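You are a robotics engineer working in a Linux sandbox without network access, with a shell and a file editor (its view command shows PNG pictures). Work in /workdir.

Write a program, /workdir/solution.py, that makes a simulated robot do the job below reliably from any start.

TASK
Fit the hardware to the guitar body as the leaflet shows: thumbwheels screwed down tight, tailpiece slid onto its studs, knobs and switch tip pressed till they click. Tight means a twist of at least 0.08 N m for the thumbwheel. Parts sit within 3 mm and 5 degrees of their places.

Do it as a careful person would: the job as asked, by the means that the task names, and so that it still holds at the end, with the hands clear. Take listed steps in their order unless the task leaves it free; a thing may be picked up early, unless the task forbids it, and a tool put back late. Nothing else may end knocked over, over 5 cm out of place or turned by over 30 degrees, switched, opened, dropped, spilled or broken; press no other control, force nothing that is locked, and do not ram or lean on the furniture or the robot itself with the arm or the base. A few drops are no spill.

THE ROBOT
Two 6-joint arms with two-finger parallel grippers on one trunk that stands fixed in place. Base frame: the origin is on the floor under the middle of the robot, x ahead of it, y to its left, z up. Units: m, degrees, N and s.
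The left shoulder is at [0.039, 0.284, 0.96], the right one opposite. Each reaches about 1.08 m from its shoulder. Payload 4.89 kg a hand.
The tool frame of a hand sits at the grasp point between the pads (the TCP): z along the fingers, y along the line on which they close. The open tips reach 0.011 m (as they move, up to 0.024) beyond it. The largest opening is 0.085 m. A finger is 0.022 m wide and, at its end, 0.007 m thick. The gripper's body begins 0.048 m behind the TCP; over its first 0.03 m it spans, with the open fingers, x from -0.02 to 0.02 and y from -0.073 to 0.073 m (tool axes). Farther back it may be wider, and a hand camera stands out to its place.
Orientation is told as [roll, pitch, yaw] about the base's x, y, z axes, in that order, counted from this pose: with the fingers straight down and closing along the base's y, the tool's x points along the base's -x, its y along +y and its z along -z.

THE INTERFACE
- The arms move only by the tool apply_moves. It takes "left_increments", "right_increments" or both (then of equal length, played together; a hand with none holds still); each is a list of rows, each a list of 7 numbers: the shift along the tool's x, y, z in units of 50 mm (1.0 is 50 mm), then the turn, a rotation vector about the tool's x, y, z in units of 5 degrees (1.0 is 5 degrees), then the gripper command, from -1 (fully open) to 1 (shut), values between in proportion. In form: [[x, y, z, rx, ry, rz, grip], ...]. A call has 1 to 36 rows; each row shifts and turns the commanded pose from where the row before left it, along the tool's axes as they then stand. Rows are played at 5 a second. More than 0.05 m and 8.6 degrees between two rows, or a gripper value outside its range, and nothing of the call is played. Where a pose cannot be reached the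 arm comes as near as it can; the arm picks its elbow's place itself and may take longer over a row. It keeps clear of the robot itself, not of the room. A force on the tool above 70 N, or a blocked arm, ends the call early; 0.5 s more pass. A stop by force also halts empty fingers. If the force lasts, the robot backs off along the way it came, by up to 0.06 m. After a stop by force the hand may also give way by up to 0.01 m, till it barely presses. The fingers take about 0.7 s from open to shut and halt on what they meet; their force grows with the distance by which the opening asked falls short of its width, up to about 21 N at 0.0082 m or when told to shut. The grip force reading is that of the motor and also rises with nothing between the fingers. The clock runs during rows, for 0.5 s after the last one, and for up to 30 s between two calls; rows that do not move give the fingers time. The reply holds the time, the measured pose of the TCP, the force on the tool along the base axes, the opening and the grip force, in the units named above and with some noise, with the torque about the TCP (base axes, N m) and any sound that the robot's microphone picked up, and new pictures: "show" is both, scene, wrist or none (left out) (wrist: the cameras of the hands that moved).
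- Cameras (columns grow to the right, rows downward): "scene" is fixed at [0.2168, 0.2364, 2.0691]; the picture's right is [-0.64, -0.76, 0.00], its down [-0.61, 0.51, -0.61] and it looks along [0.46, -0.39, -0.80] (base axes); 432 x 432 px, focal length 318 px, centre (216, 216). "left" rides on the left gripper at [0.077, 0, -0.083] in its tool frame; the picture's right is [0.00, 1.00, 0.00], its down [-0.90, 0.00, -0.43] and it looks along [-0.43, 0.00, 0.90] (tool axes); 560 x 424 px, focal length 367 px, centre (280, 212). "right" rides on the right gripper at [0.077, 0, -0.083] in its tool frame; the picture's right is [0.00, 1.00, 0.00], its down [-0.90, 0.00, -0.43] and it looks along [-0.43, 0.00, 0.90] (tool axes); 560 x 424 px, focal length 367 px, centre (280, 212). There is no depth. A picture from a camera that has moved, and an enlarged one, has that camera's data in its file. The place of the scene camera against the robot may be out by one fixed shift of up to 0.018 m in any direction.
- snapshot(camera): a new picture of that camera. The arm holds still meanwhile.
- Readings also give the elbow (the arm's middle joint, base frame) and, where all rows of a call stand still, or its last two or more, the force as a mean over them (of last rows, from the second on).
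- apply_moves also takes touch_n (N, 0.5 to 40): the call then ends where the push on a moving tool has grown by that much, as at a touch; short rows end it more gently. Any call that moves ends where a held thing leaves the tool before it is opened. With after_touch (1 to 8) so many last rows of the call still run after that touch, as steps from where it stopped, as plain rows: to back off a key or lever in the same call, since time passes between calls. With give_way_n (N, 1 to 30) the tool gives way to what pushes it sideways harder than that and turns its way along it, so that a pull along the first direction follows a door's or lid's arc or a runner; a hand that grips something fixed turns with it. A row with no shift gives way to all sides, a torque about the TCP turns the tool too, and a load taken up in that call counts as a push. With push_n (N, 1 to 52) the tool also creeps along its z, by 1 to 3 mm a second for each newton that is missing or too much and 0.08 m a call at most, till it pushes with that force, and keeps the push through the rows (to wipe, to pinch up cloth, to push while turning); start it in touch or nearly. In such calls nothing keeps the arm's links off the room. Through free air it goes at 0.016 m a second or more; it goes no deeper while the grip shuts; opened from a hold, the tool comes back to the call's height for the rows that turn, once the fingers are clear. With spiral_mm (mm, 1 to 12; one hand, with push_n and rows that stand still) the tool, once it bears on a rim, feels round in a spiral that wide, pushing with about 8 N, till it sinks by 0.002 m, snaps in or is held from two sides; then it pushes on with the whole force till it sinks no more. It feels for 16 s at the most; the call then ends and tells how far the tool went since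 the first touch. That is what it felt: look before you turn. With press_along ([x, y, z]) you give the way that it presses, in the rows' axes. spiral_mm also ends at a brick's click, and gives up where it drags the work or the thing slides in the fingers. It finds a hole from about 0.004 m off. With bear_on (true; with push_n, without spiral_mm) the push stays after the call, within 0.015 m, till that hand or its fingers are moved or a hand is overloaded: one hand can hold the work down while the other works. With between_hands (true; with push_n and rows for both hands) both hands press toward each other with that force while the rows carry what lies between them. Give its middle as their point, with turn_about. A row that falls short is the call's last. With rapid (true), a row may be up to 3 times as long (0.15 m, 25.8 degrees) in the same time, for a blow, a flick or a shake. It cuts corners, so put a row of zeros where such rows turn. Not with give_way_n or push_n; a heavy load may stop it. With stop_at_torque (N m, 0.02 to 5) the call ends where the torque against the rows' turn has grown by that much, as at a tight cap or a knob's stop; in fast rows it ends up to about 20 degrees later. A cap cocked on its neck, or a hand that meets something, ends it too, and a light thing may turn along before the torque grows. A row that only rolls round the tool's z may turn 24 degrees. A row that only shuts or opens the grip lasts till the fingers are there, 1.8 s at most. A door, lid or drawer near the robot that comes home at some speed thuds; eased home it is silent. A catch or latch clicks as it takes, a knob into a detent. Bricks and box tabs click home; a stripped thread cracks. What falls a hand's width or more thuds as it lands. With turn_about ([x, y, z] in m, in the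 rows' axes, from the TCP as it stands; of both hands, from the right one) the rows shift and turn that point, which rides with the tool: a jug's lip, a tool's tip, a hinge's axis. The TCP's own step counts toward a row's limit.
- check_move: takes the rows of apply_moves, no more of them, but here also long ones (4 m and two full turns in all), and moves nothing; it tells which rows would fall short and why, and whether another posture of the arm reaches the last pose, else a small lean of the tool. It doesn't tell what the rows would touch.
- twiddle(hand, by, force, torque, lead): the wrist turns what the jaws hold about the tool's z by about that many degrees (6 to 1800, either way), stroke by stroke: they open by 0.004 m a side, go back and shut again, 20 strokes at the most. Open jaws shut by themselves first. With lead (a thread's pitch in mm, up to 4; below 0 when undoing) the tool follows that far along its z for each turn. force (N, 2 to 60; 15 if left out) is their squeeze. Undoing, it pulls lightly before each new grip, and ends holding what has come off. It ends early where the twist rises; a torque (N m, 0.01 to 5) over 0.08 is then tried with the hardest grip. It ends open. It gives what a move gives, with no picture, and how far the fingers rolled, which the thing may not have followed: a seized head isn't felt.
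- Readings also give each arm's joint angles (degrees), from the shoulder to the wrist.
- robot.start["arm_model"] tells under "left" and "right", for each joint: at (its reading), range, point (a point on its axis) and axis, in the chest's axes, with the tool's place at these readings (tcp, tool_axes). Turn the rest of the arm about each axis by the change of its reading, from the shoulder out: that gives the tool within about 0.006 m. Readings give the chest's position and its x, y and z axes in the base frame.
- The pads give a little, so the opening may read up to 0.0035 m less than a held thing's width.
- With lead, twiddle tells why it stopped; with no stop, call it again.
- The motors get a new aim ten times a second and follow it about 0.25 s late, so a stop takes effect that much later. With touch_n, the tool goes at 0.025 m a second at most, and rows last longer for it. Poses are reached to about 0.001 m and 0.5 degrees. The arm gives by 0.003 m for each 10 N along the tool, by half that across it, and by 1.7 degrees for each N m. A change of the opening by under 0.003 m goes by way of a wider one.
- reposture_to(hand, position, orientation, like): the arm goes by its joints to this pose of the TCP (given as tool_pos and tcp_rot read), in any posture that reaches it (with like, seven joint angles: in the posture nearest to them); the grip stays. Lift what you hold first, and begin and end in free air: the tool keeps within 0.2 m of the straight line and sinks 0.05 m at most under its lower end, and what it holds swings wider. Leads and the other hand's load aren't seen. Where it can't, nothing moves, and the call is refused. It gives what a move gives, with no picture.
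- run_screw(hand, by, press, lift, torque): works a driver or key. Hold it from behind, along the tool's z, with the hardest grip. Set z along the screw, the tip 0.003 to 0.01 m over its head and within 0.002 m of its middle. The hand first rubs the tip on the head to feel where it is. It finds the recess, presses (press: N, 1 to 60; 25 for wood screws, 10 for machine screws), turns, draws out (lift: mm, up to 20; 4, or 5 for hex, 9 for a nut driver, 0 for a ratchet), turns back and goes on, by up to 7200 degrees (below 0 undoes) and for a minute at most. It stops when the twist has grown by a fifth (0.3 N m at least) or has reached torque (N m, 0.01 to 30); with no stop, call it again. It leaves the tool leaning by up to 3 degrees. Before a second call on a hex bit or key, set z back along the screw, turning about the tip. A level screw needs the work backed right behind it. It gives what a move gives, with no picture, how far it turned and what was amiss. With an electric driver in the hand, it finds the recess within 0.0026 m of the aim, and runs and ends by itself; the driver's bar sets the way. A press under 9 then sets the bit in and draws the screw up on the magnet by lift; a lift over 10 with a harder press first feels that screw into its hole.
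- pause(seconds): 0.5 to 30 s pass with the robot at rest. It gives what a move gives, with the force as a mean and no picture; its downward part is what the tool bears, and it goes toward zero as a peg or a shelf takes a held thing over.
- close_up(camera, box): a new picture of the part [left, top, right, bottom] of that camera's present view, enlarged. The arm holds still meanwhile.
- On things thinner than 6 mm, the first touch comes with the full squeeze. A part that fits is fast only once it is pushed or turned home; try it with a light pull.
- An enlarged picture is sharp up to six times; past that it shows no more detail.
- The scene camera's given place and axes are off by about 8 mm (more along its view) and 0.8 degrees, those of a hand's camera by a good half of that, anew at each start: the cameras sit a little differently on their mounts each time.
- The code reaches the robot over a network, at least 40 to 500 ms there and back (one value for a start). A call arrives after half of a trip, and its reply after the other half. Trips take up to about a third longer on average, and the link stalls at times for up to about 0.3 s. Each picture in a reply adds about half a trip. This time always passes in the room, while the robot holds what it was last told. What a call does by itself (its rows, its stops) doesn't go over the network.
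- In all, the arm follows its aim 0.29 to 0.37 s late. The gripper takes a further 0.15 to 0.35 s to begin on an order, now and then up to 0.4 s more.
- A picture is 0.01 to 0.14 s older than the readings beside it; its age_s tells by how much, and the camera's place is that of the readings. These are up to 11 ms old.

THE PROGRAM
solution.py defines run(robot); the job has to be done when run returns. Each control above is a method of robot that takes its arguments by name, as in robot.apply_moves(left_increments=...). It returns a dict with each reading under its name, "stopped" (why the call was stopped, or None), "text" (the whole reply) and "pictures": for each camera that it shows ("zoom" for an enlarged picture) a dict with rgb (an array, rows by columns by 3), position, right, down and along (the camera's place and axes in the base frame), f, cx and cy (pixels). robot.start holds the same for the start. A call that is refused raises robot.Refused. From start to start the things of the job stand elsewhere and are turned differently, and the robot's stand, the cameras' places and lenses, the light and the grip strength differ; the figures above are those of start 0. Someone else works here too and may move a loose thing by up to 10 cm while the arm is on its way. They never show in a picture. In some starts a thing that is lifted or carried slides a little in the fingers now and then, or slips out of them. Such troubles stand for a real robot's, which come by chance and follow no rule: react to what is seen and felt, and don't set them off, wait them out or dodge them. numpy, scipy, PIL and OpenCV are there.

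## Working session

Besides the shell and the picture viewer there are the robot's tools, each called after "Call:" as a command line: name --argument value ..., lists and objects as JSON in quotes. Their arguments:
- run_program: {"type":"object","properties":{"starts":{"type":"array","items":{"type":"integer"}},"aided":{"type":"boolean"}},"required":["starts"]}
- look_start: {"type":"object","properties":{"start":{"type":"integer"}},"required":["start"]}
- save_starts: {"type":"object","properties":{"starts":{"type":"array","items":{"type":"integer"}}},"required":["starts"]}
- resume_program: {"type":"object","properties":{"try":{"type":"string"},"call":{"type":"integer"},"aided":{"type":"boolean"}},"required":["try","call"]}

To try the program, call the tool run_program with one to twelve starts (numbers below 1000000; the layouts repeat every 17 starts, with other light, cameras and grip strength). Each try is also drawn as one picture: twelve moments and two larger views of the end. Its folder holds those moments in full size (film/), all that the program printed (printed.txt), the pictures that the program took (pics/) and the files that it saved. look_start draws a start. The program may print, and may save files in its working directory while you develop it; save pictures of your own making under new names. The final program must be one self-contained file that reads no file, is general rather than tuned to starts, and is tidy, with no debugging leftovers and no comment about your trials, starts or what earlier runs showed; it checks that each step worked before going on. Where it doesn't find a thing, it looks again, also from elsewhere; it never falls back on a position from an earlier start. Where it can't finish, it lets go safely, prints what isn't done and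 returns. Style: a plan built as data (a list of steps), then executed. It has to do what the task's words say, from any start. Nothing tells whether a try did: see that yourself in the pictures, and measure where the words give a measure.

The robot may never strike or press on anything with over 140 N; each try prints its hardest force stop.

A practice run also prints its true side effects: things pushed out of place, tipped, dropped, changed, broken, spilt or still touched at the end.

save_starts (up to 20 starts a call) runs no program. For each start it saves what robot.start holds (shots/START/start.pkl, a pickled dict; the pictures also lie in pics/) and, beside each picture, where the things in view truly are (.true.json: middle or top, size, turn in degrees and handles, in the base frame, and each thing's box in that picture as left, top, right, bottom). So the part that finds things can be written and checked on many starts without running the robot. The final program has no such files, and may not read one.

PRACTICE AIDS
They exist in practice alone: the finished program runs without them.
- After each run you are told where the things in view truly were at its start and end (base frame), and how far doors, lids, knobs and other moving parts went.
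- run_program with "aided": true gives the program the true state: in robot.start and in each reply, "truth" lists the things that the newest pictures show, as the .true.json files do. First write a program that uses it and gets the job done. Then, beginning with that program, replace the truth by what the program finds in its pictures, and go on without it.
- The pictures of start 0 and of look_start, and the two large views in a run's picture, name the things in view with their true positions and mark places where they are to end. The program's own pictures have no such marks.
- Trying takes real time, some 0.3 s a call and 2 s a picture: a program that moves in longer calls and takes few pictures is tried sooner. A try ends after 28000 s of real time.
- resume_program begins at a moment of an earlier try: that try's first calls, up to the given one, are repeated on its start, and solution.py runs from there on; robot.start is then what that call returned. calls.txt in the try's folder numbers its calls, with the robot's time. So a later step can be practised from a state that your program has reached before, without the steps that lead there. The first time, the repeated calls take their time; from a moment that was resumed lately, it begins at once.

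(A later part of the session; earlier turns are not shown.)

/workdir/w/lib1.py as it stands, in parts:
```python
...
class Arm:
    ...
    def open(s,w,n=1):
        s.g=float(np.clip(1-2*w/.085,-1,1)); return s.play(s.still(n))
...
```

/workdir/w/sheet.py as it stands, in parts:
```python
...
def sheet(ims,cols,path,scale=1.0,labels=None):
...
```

Call:
run_program --starts '[28,29,30,31,32,33]' --aided true

```text
start 28: the program ran to its end; ended at 104 s after 66 calls; force stops 0; side effects: none; picture: runs/011_start28/film.png
truly, at the start (base frame, m): cream pickup middle [0.644, 0.197, 0.753], turned -7.0 degrees; black pickup middle [0.711, 0.404, 0.753], turned -7.0 degrees; silver pickup middle [0.754, 0.244, 0.767], turned 51.0 degrees; saddle bridge middle [0.908, -0.312, 0.764], turned 179.0 degrees; tailpiece middle [0.847, -0.44, 0.76], turned -151.0 degrees; thumbwheel middle [0.705, -0.305, 0.765], turned -90.0 degrees; thumbwheel middle [0.705, -0.375, 0.765], turned -90.0 degrees; dome knob middle [0.651, -0.01, 0.749], turned 64.0 degrees; dome knob middle [0.678, -0.198, 0.763], turned -54.0 degrees; switch tip middle [0.648, -0.398, 0.749], turned 83.0 degrees
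truly, at the end (base frame, m): cream pickup middle [0.644, 0.197, 0.753], turned -7.0 degrees; black pickup middle [0.711, 0.404, 0.753], turned -7.0 degrees; silver pickup middle [0.754, 0.244, 0.767], turned 51.0 degrees; saddle bridge middle [0.908, -0.312, 0.764], turned 179.0 degrees; tailpiece middle [0.847, -0.44, 0.76], turned -151.0 degrees; thumbwheel middle [0.705, -0.305, 0.765], turned -90.0 degrees; thumbwheel middle [0.705, -0.375, 0.765], turned -90.0 degrees; dome knob middle [0.651, -0.01, 0.749], turned 64.0 degrees; dome knob middle [0.678, -0.198, 0.763], turned -54.0 degrees; switch tip middle [0.648, -0.398, 0.749], turned 83.0 degrees; guitar body middle [0.885, -0.035, 0.786], turned -90.0 degrees; blue kit board middle [0.855, -0.04, 0.753], turned -90.0 degrees; yellow t-shirt middle [1.0, 0.494, 0.775], its own corners (two of the hem, then the upper outer ends) [[0.995, 0.413, 0.742], [0.977, 0.489, 0.741], [1.098, 0.51, 0.741], [0.927, 0.433, 0.743]], the middle of its top edge [1.052, 0.586, 0.742], 17% lying open
real 129 sim 103.9 32

start 29: the program ran to its end; ended at 102 s after 62 calls; force stops 0; side effects: none; picture: runs/011_start29/film.png
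truly, at the start (base frame, m): cream pickup middle [0.769, 0.362, 0.767], turned 75.0 degrees; black pickup middle [0.692, 0.46, 0.766], turned 10.0 degrees; silver pickup middle [0.58, 0.356, 0.755], turned -7.0 degrees; saddle bridge middle [0.792, -0.29, 0.761], turned -95.0 degrees; tailpiece middle [0.708, -0.364, 0.747], turned -108.0 degrees; thumbwheel middle [0.655, -0.205, 0.765], turned -90.0 degrees; thumbwheel middle [0.655, -0.275, 0.765], turned -90.0 degrees; dome knob middle [0.907, -0.192, 0.763], turned 125.0 degrees; dome knob middle [0.598, -0.156, 0.749], turned 143.0 degrees; switch tip middle [0.599, -0.076, 0.749], turned -134.0 degrees; guitar body middle [0.835, 0.065, 0.786], turned -90.0 degrees; blue kit board middle [0.805, 0.06, 0.753], turned -90.0 degrees
truly, at the end (base frame, m): cream pickup middle [0.769, 0.362, 0.767], turned 75.0 degrees; black pickup middle [0.692, 0.46, 0.766], turned 10.0 degrees; silver pickup middle [0.58, 0.356, 0.755], turned -7.0 degrees; saddle bridge middle [0.792, -0.29, 0.761], turned -95.0 degrees; tailpiece middle [0.708, -0.364, 0.747], turned -108.0 degrees; thumbwheel middle [0.655, -0.205, 0.765], turned -90.0 degrees; thumbwheel middle [0.655, -0.275, 0.765], turned -90.0 degrees; dome knob middle [0.907, -0.192, 0.763], turned 125.0 degrees; dome knob middle [0.598, -0.156, 0.749], turned 143.0 degrees; guitar body middle [0.835, 0.065, 0.786], turned -90.0 degrees; blue kit board middle [0.805, 0.06, 0.753], turned -90.0 degrees
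real 129 sim 101.3 30

start 30: the program ran to its end; ended at 107 s after 62 calls; force stops 0; side effects: none; picture: runs/011_start30/film.png
truly, at the start (base frame, m): cream pickup middle [0.628, 0.375, 0.767], turned -57.0 degrees; black pickup middle [0.781, 0.3, 0.767], turned -141.0 degrees; silver pickup middle [0.642, 0.269, 0.767], turned -74.0 degrees; saddle bridge middle [0.809, -0.287, 0.767], turned -166.0 degrees; tailpiece middle [0.766, -0.398, 0.757], turned 66.0 degrees; thumbwheel middle [0.655, -0.255, 0.765], turned -90.0 degrees; thumbwheel middle [0.655, -0.325, 0.765], turned -90.0 degrees; dome knob middle [0.622, -0.412, 0.749], turned -21.0 degrees; dome knob middle [0.876, -0.298, 0.763], turned -153.0 degrees; switch tip middle [0.606, -0.331, 0.749], turned 161.0 degrees; guitar body middle [0.835, 0.015, 0.786], turned -90.0 degrees; blue kit board middle [0.805, 0.01, 0.753], turned -90.0 degrees
truly, at the end (base frame, m): cream pickup middle [0.628, 0.375, 0.767], turned -57.0 degrees; black pickup middle [0.781, 0.3, 0.767], turned -141.0 degrees; silver pickup middle [0.642, 0.269, 0.767], turned -74.0 degrees; saddle bridge middle [0.809, -0.287, 0.767], turned -166.0 degrees; tailpiece middle [0.766, -0.398, 0.757], turned 66.0 degrees; thumbwheel middle [0.655, -0.255, 0.765], turned -90.0 degrees; thumbwheel middle [0.655, -0.325, 0.765], turned -90.0 degrees; dome knob middle [0.622, -0.412, 0.749], turned -21.0 degrees; dome knob middle [0.876, -0.298, 0.763], turned -153.0 degrees; switch tip middle [0.606, -0.331, 0.749], turned 161.0 degrees; guitar body middle [0.835, 0.015, 0.786], turned -90.0 degrees; blue kit board middle [0.805, 0.01, 0.753], turned -90.0 degrees; yellow t-shirt middle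 [0.95, 0.544, 0.775], its own corners (two of the hem, then the upper outer ends) [[0.945, 0.463, 0.742], [0.927, 0.539, 0.741], [1.048, 0.56, 0.741], [0.877, 0.483, 0.743]], the middle of its top edge [1.002, 0.636, 0.742], 17% lying open
real 121 sim 106.2 30

start 31: the program ran to its end; ended at 113 s after 70 calls; force stops 0; side effects: none; picture: runs/011_start31/film.png
truly, at the start (base frame, m): cream pickup middle [0.779, 0.293, 0.767], turned 69.0 degrees; black pickup middle [0.808, 0.402, 0.767], turned -31.0 degrees; silver pickup middle [0.665, 0.226, 0.766], turned -111.0 degrees; saddle bridge middle [0.892, -0.331, 0.765], turned -108.0 degrees; tailpiece middle [0.733, -0.41, 0.749], turned 105.0 degrees; thumbwheel middle [0.705, -0.255, 0.765], turned -90.0 degrees; thumbwheel middle [0.705, -0.325, 0.765], turned -90.0 degrees; dome knob middle [0.691, 0.017, 0.763], turned -99.0 degrees; dome knob middle [0.648, -0.286, 0.749], turned -166.0 degrees; switch tip middle [0.873, -0.219, 0.763], turned 120.0 degrees; guitar body middle [0.885, 0.015, 0.786], turned -90.0 degrees; blue kit board middle [0.855, 0.01, 0.753], turned -90.0 degrees
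truly, at the end (base frame, m): cream pickup middle [0.779, 0.293, 0.767], turned 69.0 degrees; black pickup middle [0.808, 0.402, 0.767], turned -31.0 degrees; silver pickup middle [0.665, 0.226, 0.766], turned -111.0 degrees; saddle bridge middle [0.892, -0.331, 0.765], turned -108.0 degrees; tailpiece middle [0.733, -0.41, 0.749], turned 105.0 degrees; thumbwheel middle [0.705, -0.255, 0.765], turned -90.0 degrees; thumbwheel middle [0.705, -0.325, 0.765], turned -90.0 degrees; dome knob middle [0.691, 0.017, 0.763], turned -99.0 degrees; dome knob middle [0.648, -0.286, 0.749], turned -166.0 degrees; guitar body middle [0.885, 0.015, 0.786], turned -90.0 degrees; blue kit board middle [0.855, 0.01, 0.753], turned -90.0 degrees
real 131 sim 113.2 34

start 32: the program ran to its end; ended at 117 s after 66 calls; force stops 0; side effects: none; picture: runs/011_start32/film.png
truly, at the start (base frame, m): cream pickup middle [0.832, 0.277, 0.767], turned 58.0 degrees; black pickup middle [0.673, 0.315, 0.764], turned -164.0 degrees; silver pickup middle [0.654, 0.088, 0.762], turned 154.0 degrees; saddle bridge middle [0.939, -0.399, 0.764], turned 93.0 degrees; tailpiece middle [0.803, -0.474, 0.761], turned -76.0 degrees; thumbwheel middle [0.705, -0.355, 0.765], turned -90.0 degrees; thumbwheel middle [0.705, -0.425, 0.765], turned -90.0 degrees; dome knob middle [0.691, -0.122, 0.763], turned -112.0 degrees; dome knob middle [0.819, -0.412, 0.763], turned -74.0 degrees; switch tip middle [0.656, -0.506, 0.749], turned -19.0 degrees
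truly, at the end (base frame, m): cream pickup middle [0.832, 0.277, 0.767], turned 58.0 degrees; black pickup middle [0.673, 0.315, 0.764], turned -164.0 degrees; silver pickup middle [0.654, 0.088, 0.762], turned 154.0 degrees; saddle bridge middle [0.939, -0.399, 0.764], turned 93.0 degrees; tailpiece middle [0.803, -0.474, 0.761], turned -76.0 degrees; thumbwheel middle [0.705, -0.355, 0.765], turned -90.0 degrees; thumbwheel middle [0.705, -0.425, 0.765], turned -90.0 degrees; dome knob middle [0.691, -0.122, 0.763], turned -112.0 degrees; dome knob middle [0.819, -0.412, 0.763], turned -74.0 degrees; switch tip middle [0.656, -0.506, 0.749], turned -19.0 degrees; blue kit board middle [0.855, -0.09, 0.753], turned -90.0 degrees; guitar body middle [0.885, -0.085, 0.786], turned -90.0 degrees
real 129 sim 116.8 32

start 33: the program ran to its end; ended at 111 s after 70 calls; force stops 0; side effects: none; picture: runs/011_start33/film.png
truly, at the start (base frame, m): cream pickup middle [0.73, 0.363, 0.767], turned -90.0 degrees; black pickup middle [0.8, 0.482, 0.753], turned 80.0 degrees; silver pickup middle [0.637, 0.232, 0.755], turned 5.0 degrees; saddle bridge middle [0.967, -0.274, 0.761], turned 90.0 degrees; tailpiece middle [0.884, -0.344, 0.758], turned -55.0 degrees; thumbwheel middle [0.705, -0.205, 0.765], turned -90.0 degrees; thumbwheel middle [0.705, -0.275, 0.765], turned -90.0 degrees; dome knob middle [0.706, 0.089, 0.763], turned -106.0 degrees; dome knob middle [0.634, -0.073, 0.749], turned -176.0 degrees; switch tip middle [0.92, -0.202, 0.763], turned 140.0 degrees; guitar body middle [0.885, 0.065, 0.786], turned -90.0 degrees; blue kit board middle [0.855, 0.06, 0.753], turned -90.0 degrees
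truly, at the end (base frame, m): cream pickup middle [0.73, 0.363, 0.767], turned -90.0 degrees; black pickup middle [0.8, 0.482, 0.753], turned 80.0 degrees; silver pickup middle [0.637, 0.232, 0.755], turned 5.0 degrees; saddle bridge middle [0.967, -0.274, 0.761], turned 90.0 degrees; tailpiece middle [0.884, -0.344, 0.758], turned -55.0 degrees; thumbwheel middle [0.705, -0.205, 0.765], turned -90.0 degrees; thumbwheel middle [0.705, -0.275, 0.765], turned -90.0 degrees; switch tip middle [0.92, -0.202, 0.763], turned 140.0 degrees; blue kit board middle [0.855, 0.06, 0.753], turned -90.0 degrees; guitar body middle [0.885, 0.065, 0.786], turned -90.0 degrees
real 121 sim 111.1 34
```

```bash
cd /workdir; cat > w/data.py <<'E'
import pickle,glob
def load(L):
    d=[g for g in glob.glob('/workdir/runs/0*_start%d'%(17+L)) if g.split('/')[-1][:3] in('009','010','011')][0]
    return pickle.load(open(d+'/pics.pkl','rb'))
E
cd w; python3 -c "
from data import *; from sheet import *
o=load(3)
print([(p['name'],p['side']) for p in o]); print(o[10]['truth'][0], o[0].keys())
sheet([p['rgb'] for p in o if p['name'] in('cal','over')],5,'v0.png',.7)
sheet([p['rgb'] for p in o if p['name'] not in('cal','over')],5,'v1.png',.7)
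"
```

```text
[('cal', 'right'), ('cal', 'right'), ('cal', 'right'), ('cal', 'right'), ('over', 'right'), ('over', 'right'), ('over', 'right'), ('over', 'right'), ('over', 'right'), ('saddle bridge', 'right'), ('saddle bridge', 'right'), ('tailpiece', 'right'), ('tailpiece', 'right'), ('dome knob', 'right'), ('dome knob', 'right'), ('dome knob', 'right'), ('dome knob', 'right'), ('cal', 'left'), ('cal', 'left'), ('cal', 'left'), ('cal', 'left'), ('over', 'left'), ('over', 'left'), ('over', 'left'), ('over', 'left'), ('over', 'left'), ('cream pickup', 'left'), ('cream pickup', 'left'), ('black pickup', 'left'), ('black pickup', 'left'), ('silver pickup', 'left'), ('silver pickup', 'left')]
{'name': 'cream pickup', 'centre': [0.621, 0.374, 0.767], 'size': [0.03, 0.086, 0.026], 'yaw': 55.0, 'tilt': 0, 'foot_top_z': [0.754, 0.78]} dict_keys(['name', 'side', 'p', 'R', 'w', 'truth', 'q', 'position', 'right', 'down', 'along', 'f', 'cx', 'cy', 'age_s', 'rgb'])
```

View /workdir/w/v0.png

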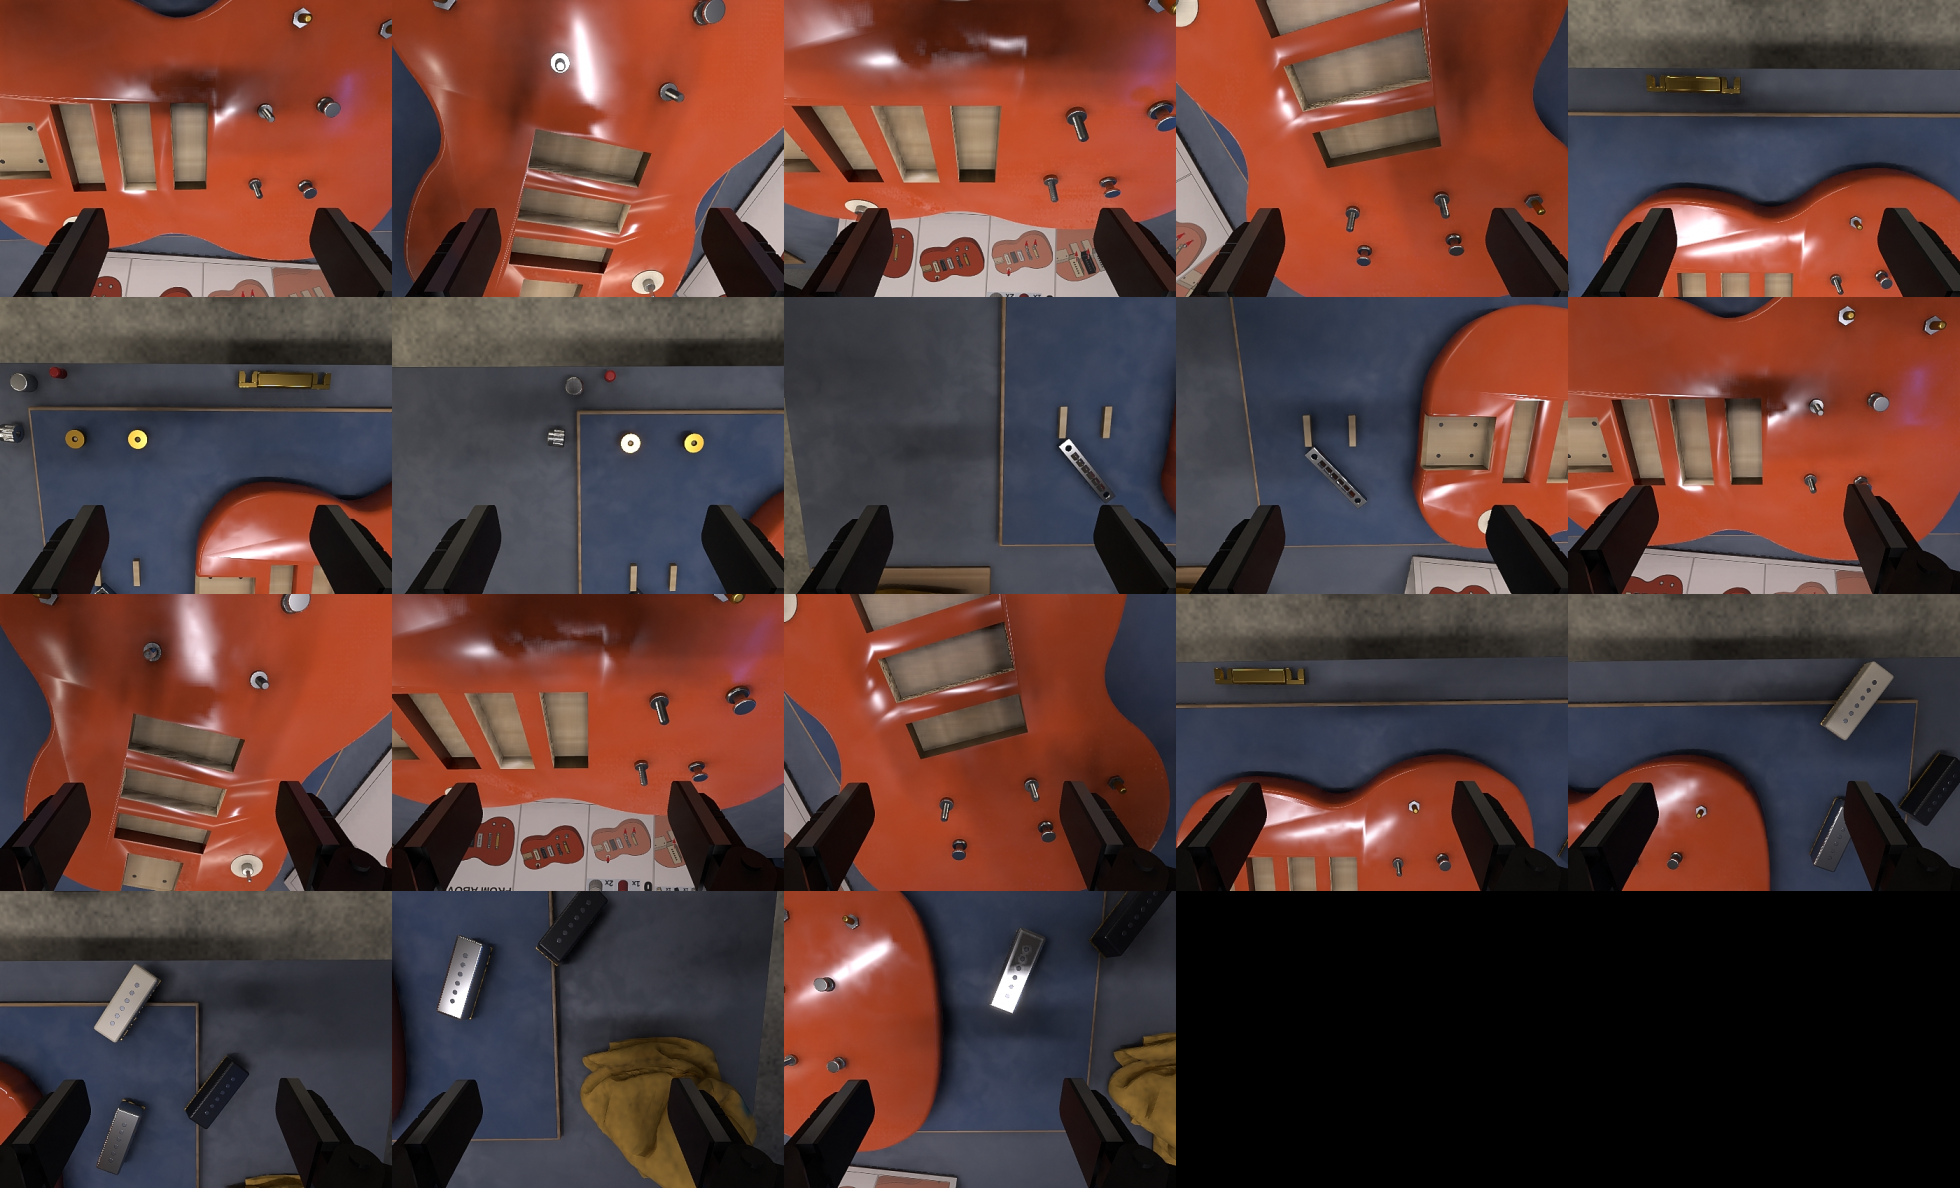

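View /workdir/w/v1.png

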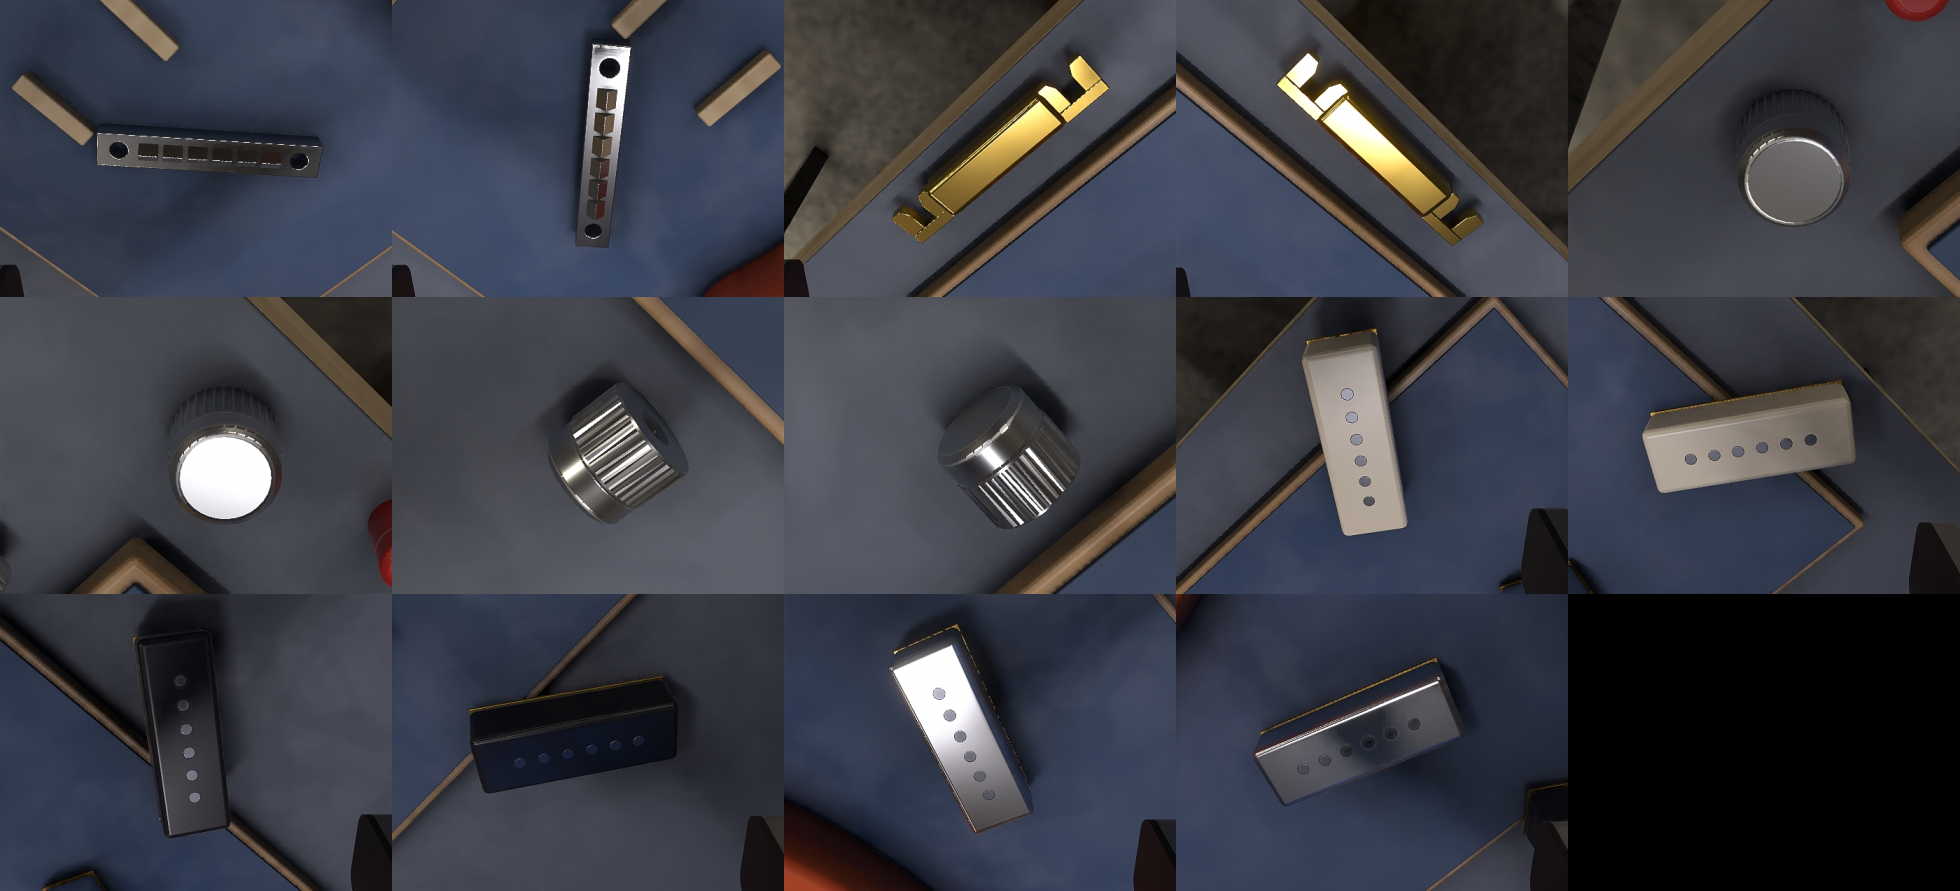

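```bash
cd /workdir/w; python3 -c "
from data import *; from sheet import *
D=[load(L) for L in range(17)]
for k,(name,path) in enumerate((('tailpiece','v0.png'),('saddle bridge','v1.png'))):
    ims=[];lab=[]
    for L,o in enumerate(D):
        for p in o:
            if p['name']==name:
                t=[t for t in p['truth'] if t['name']==name]
                ims.append(p['rgb'][20:404,88:472]); lab.append('%d %s'%(L,t[0]['tilt'] if t else '?'))
    sheet(ims,7,path,.72,lab)
for L,o in enumerate(D):
    T={}
    for p in o:
        for t in p['truth']:
            if t['name'].split()[-1] in('pickup','bridge','tailpiece','knob','tip') and t['tilt']>2: T[(t['name'],round(t['centre'][0],2))]=(t['tilt'],t['centre'])
    print(L,T)
"
```

```text
0 {('saddle bridge', 0.98): (31, [0.985, -0.287, 0.764]), ('dome knob', 0.79): (180, [0.791, -0.369, 0.749])}
1 {('tailpiece', 0.86): (90, [0.862, -0.461, 0.749])}
2 {('silver pickup', 0.65): (30, [0.653, 0.284, 0.762])}
3 {('black pickup', 0.73): (15, [0.728, 0.476, 0.762]), ('tailpiece', 0.59): (180, [0.589, -0.04, 0.747]), ('dome knob', 0.65): (90, [0.651, -0.359, 0.75])}
4 {('tailpiece', 0.65): (90, [0.651, -0.31, 0.749])}
5 {('cream pickup', 0.65): (13, [0.654, 0.527, 0.762]), ('tailpiece', 0.6): (90, [0.597, -0.27, 0.749])}
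6 {}
7 {('switch tip', 0.61): (90, [0.609, -0.273, 0.746])}
8 {('tailpiece', 0.77): (12, [0.765, -0.408, 0.757])}
9 {('tailpiece', 0.62): (19, [0.617, -0.135, 0.761]), ('dome knob', 0.67): (90, [0.674, -0.456, 0.75])}
10 {('saddle bridge', 0.92): (6, [0.916, -0.383, 0.766])}
11 {('saddle bridge', 0.91): (29, [0.908, -0.312, 0.764]), ('tailpiece', 0.85): (18, [0.847, -0.44, 0.76])}
12 {('black pickup', 0.69): (19, [0.692, 0.46, 0.766]), ('silver pickup', 0.58): (90, [0.58, 0.356, 0.755])}
13 {('saddle bridge', 0.81): (23, [0.809, -0.287, 0.767]), ('tailpiece', 0.77): (38, [0.766, -0.398, 0.757])}
14 {('silver pickup', 0.67): (18, [0.665, 0.226, 0.766]), ('saddle bridge', 0.89): (13, [0.892, -0.331, 0.765]), ('tailpiece', 0.73): (90, [0.733, -0.41, 0.749])}
15 {('black pickup', 0.67): (16, [0.673, 0.315, 0.764]), ('silver pickup', 0.65): (20, [0.654, 0.088, 0.762]), ('saddle bridge', 0.94): (28, [0.939, -0.399, 0.764])}
16 {('silver pickup', 0.64): (90, [0.637, 0.232, 0.755]), ('tailpiece', 0.88): (22, [0.884, -0.344, 0.758])}
```

View /workdir/w/v0.png

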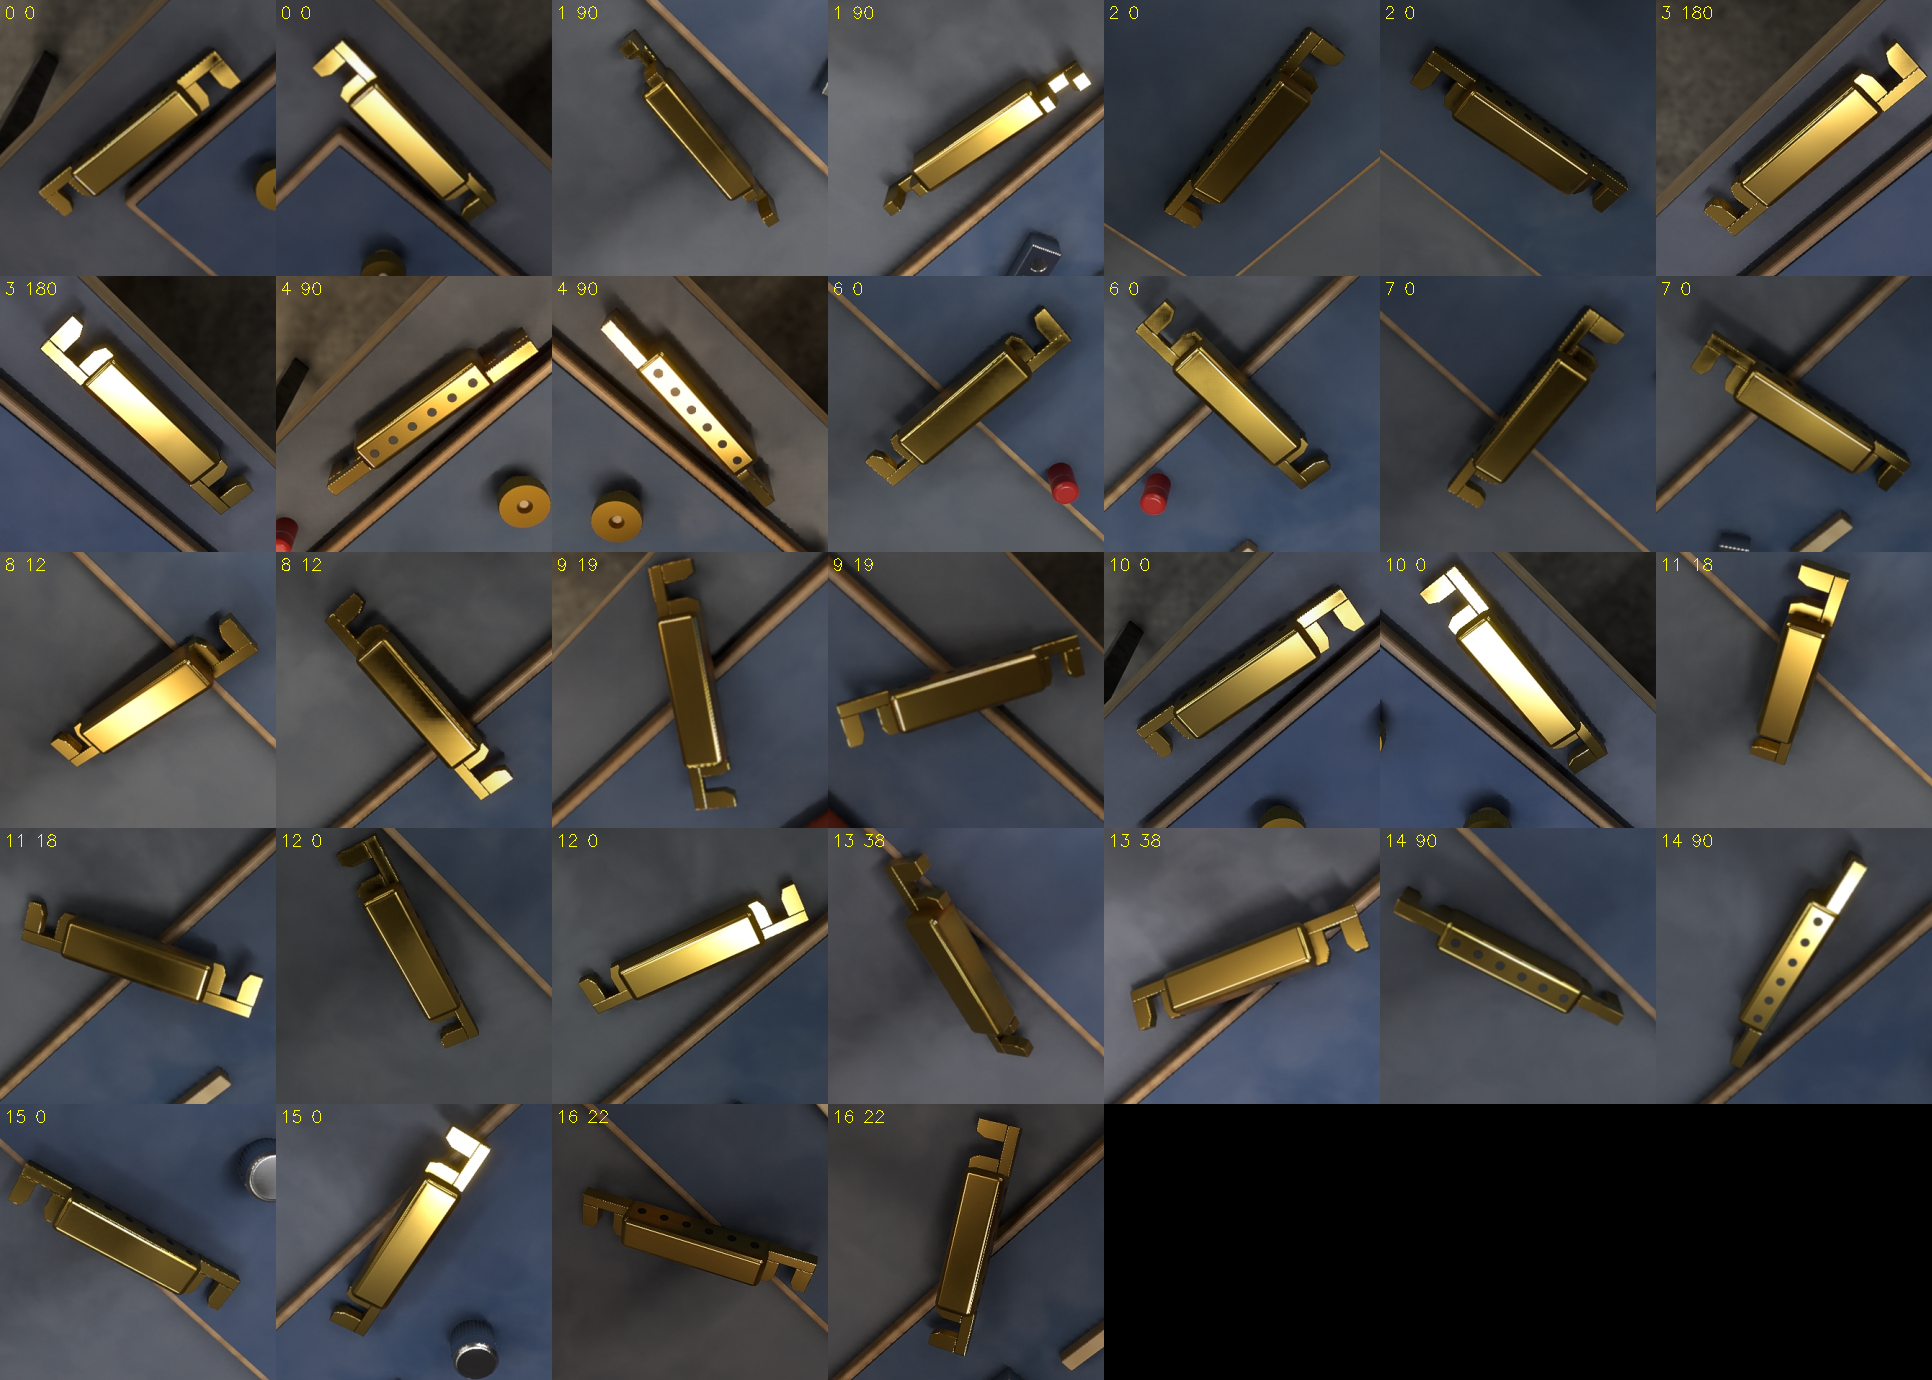

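View /workdir/w/v1.png

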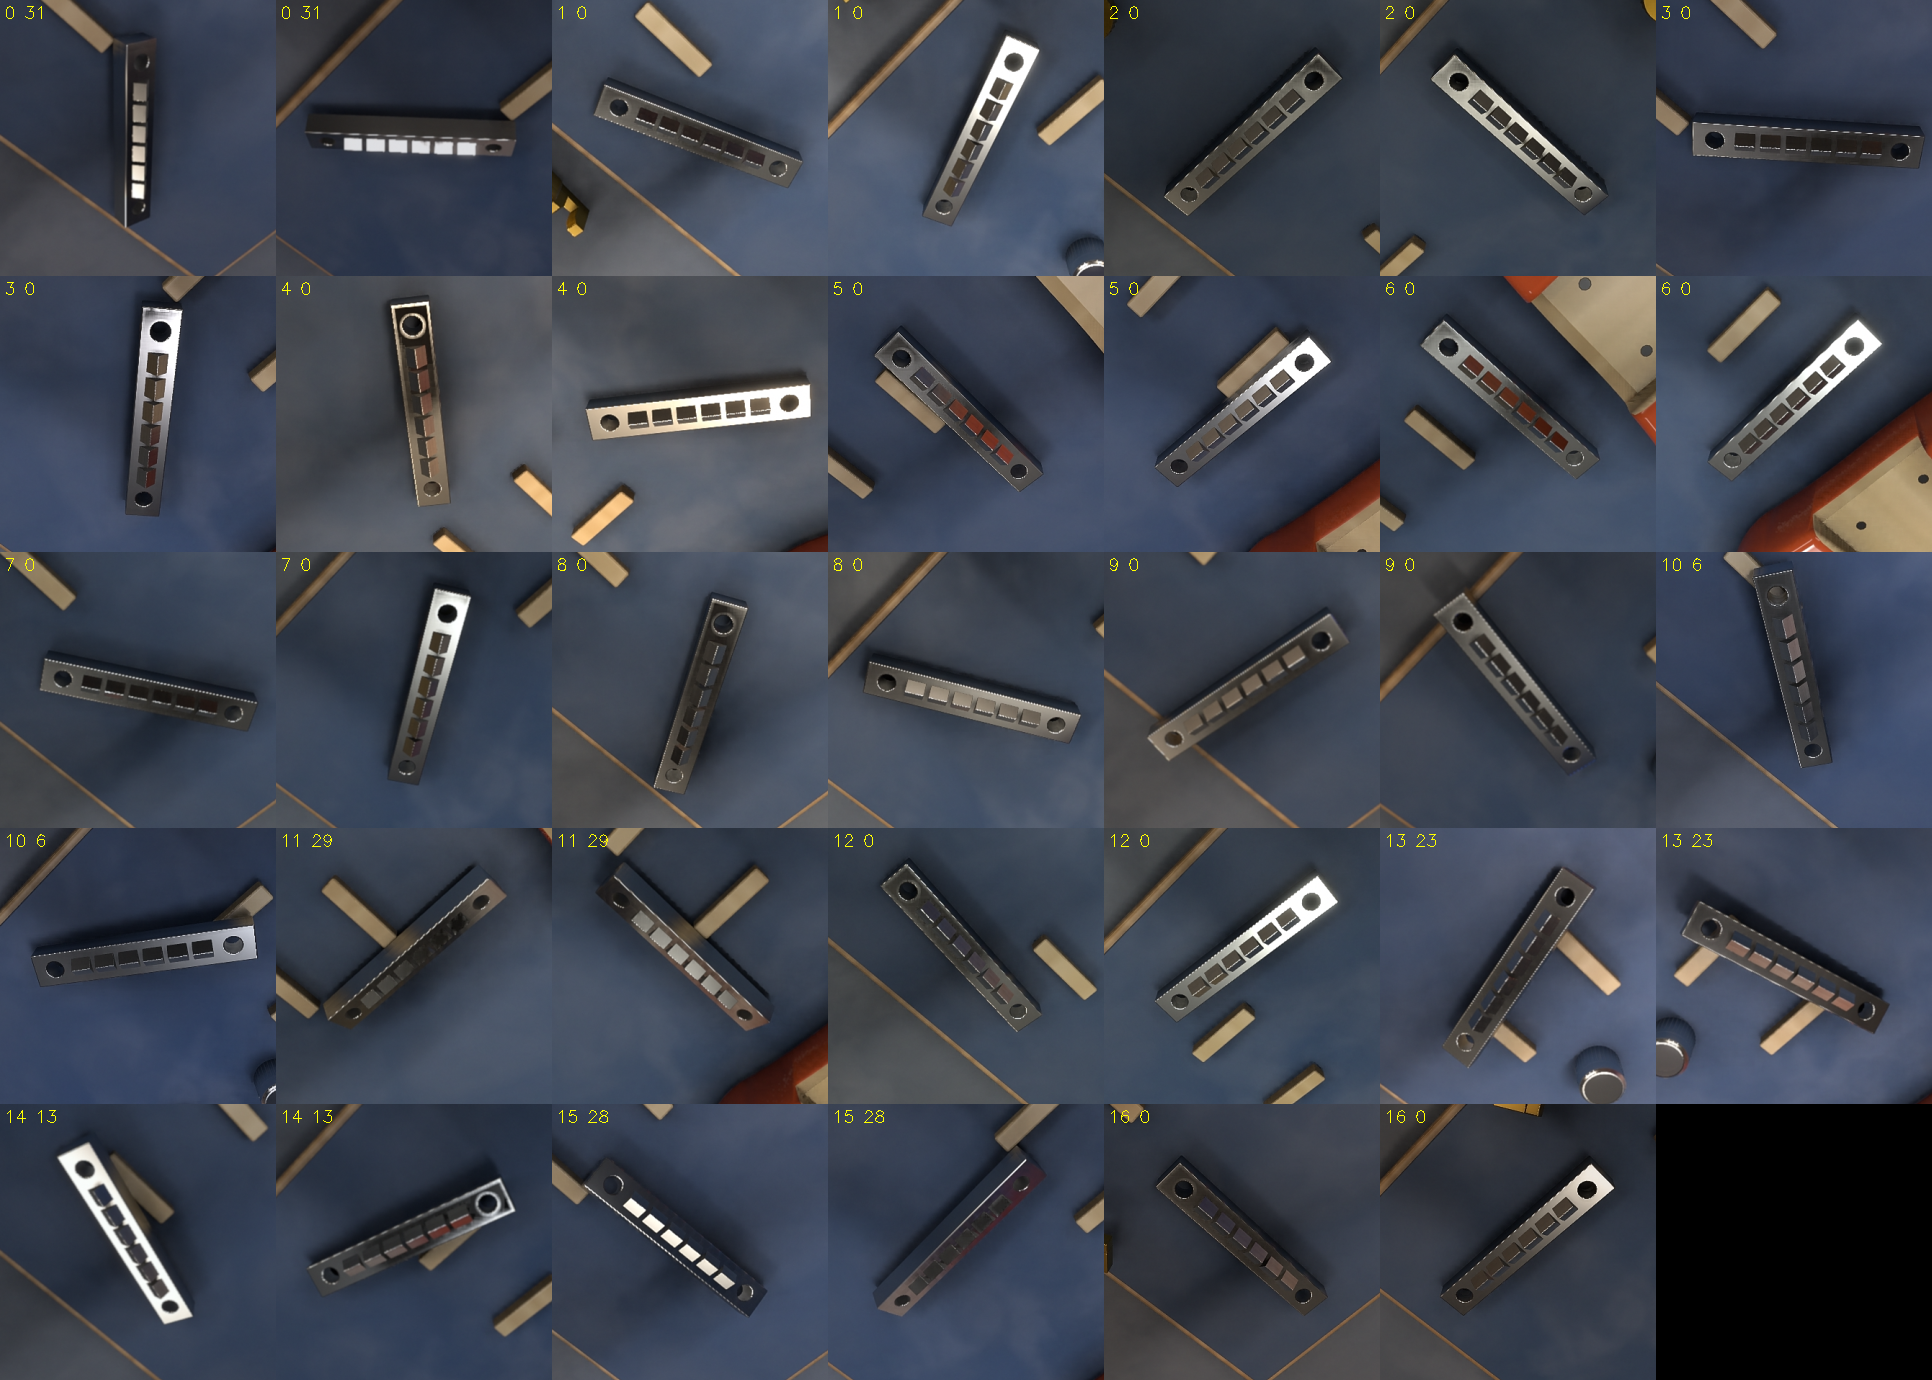

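```bash
cd /workdir/w; cat dim.py; cat g8.py | head -40; python3 -c "
from data import *; from sheet import *
D=[load(L) for L in range(17)]
ims=[];lab=[]
for L,o in enumerate(D):
    for p in o:
        if p['name'] in('dome knob','switch tip') and (L in(0,7,9,4,13)):
            ims.append(p['rgb'][70:354,138:422]); lab.append('%d'%L)
sheet(ims,7,'v0.png',.95,lab)
ims=[];lab=[]
for L,o in enumerate(D):
    for p in o:
        if 'pickup' in p['name'] and (L in(0,2,12,16,9)):
            ims.append(p['rgb'][20:404,88:472]); lab.append('%d'%L)
sheet(ims,6,'v1.png',.8,lab)
"
```

```text
import sys; sys.path.insert(0,'w')
from sheet import *
from vis import *
np.set_printoptions(precision=3,suppress=True,linewidth=200)
def tune(make,par,views,pose,free,keys=None,steps=(.4,.2,.1),cal=False,sg=.15e-3,rounds=2):
    par=dict(par)
    for st in steps:
      for _ in range(rounds):
        pose=fit(views,make(**par),pose,free,(max(st,.3),.25),cal)
        best=score(views,make(**par),pose,max(sg,st*.6e-3))
        for k in keys or par:
            for sgn in (1,-1):
                moved=False
                while True:
                    q=dict(par); q[k]=round(q[k]+sgn*st,3); s=score(views,make(**q),pose,max(sg,st*.6e-3))
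                    if s<=best+1e-4: break
                    best,par,moved=s,q,True
                if moved: break
      print(round(best,3),par,flush=True)
    return par,pose
import copy
def scaled(S,k):
    S=copy.copy(S); S.P=S.P*k; S.planes=[E*[1,1,1,k] for E in S.planes]; S.corners=S.corners*k; return S
def joint(views,bodies,sigmas,cal=True):
    """bodies: dicts shape,pose,free (index 6 = scale),k"""
    for sg in sigmas:
        n=sum(len(b['free']) for b in bodies); items=[]; o=0
        for b in bodies:
            S=scaled(b['shape'],b.setdefault('k',1.))
            for v in b.get('views',views):
                p=profiles(v,S,b['pose'],3*sg*MM)
                if p is None: continue
                M=inv(v.T)@b['pose']; j=np.c_[jac(p,M),(p['n']*(p['q']-M[:3,3])).sum(1)]
                J=np.zeros((len(j),n+6)); J[:,o:o+len(b['free'])]=j[:,list(b['free'])]
                if cal: J[:,n:]=-jac(p,np.eye(4))
                items.append((p,J))
            o+=len(b['free'])
        x,A=solve(items,n+6,[sg*MM]*6+[sg*MM*.7]*6,(np.eye(n+6)*1e2,np.zeros(n+6))); o=0
        for b in bodies:
            d=np.zeros(7); d[list(b['free'])]=x[o:o+len(b['free'])]; o+=len(b['free'])
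            b['pose']=b['pose']@twist(d[:6]); b['k']*=1+d[6]
        views[0].fix[0]=views[0].fix[0]@twist(x[n:])
    f=views[0].fix[0]; print('fix',f[:3,3]*1e3,np.degrees(rotvec(f[:3,:3])))
def post(x,y,r=2.9,h=22.3,cr=6,ch=4): return [lathe([(cr,0),(cr,ch)],x,y,24),lathe([(r,ch),(r,h-1),(r-1,h)],x,y,24)]
def stud(x,y,br=7.2,bh=3.5,nr=3.4,hr=6.7,h0=10.5,h1=13.5): return [lathe([(br,0),(br,bh-1),(br-1,bh)],x,y,24),lathe([(nr,bh),(nr,h0)],x,y,24),lathe([(hr,h0),(hr,h1-.5),(hr-.5,h1)],x,y,24)]
def pot(x,y,nr=6.6,nh=3,r=3,h=15.5): return [lathe([(nr,0),(nr,nh)],x,y,6),lathe([(r,nh),(r,h-1.3),(r-1.3,h)],x,y,24)]
def orth(v,q,o,ex,ey,ru,rv,s,g=4):
    return ortho(dict(rgb=v.rgb,f=v.f,cx=v.c[0]+.5,cy=v.c[1]+.5),apply(q,np.array(o)*MM),q[:3,:3]@ex,q[:3,:3]@ey,ru,rv,s,g,(v.T[:3,:3],v.T[:3,3]))
from dim import *
import inspect
o=pickle.load(open('runs/005_start6/geo.pkl','rb'))
fix,B=pickle.load(open('w/g7.pkl','rb'))
V=[View(p,fix) for p in o if p['name'] in('posts','pots') and p['zoom']]
g=shift(.835,.0079,.7957)@turn(Z,-90)
xy=[(-110,-37),(-110,37),(-160,-41),(-160,41),(-127,-105),(-192,-98)]
for k,f in ((0,post),(2,stud),(4,pot)):
    par={n:round(p.default*.96,1) for n,p in list(inspect.signature(f).parameters.items())[2:]}
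    _,q=tune(lambda **kw:Shape(f(*xy[k],**kw)+f(*xy[k+1],**kw),spacing=1),par,V,g,(3,4),steps=(.2,.1),rounds=1); print((inv(g)@q)[:3,3]*1e3)
V=[View(p,fix) for p in o if p['name']=='cav' and p['zoom']]
for x in (-48,0,48):
    _,q=tune(lambda w,l:Shape(marks=[rect(w,l,0,x)]),dict(w=31.6,l=87),V,g,(3,4,5),steps=(.2,.1),rounds=2); print((inv(g)@q)[:3,3]*1e3)
    _,q=tune(lambda w,l,z:Shape(marks=[rect(w,l,z,x)]),dict(w=31.6,l=87,z=-18),V,g,(3,4),steps=(1,.4,.2),rounds=1); print((inv(g)@q)[:3,3]*1e3)
V=[View(p,fix) for p in o if p['name']=='cav' and not p['zoom']]
ims=[orth(V[k],g,[0,0,z],X,-Y,(-100,170),(-115,65),2.8,10) for k,z in ((0,0),(5,0),(0,-18),(5,-18))]
sheet(ims,2,'w/v0.png')
```

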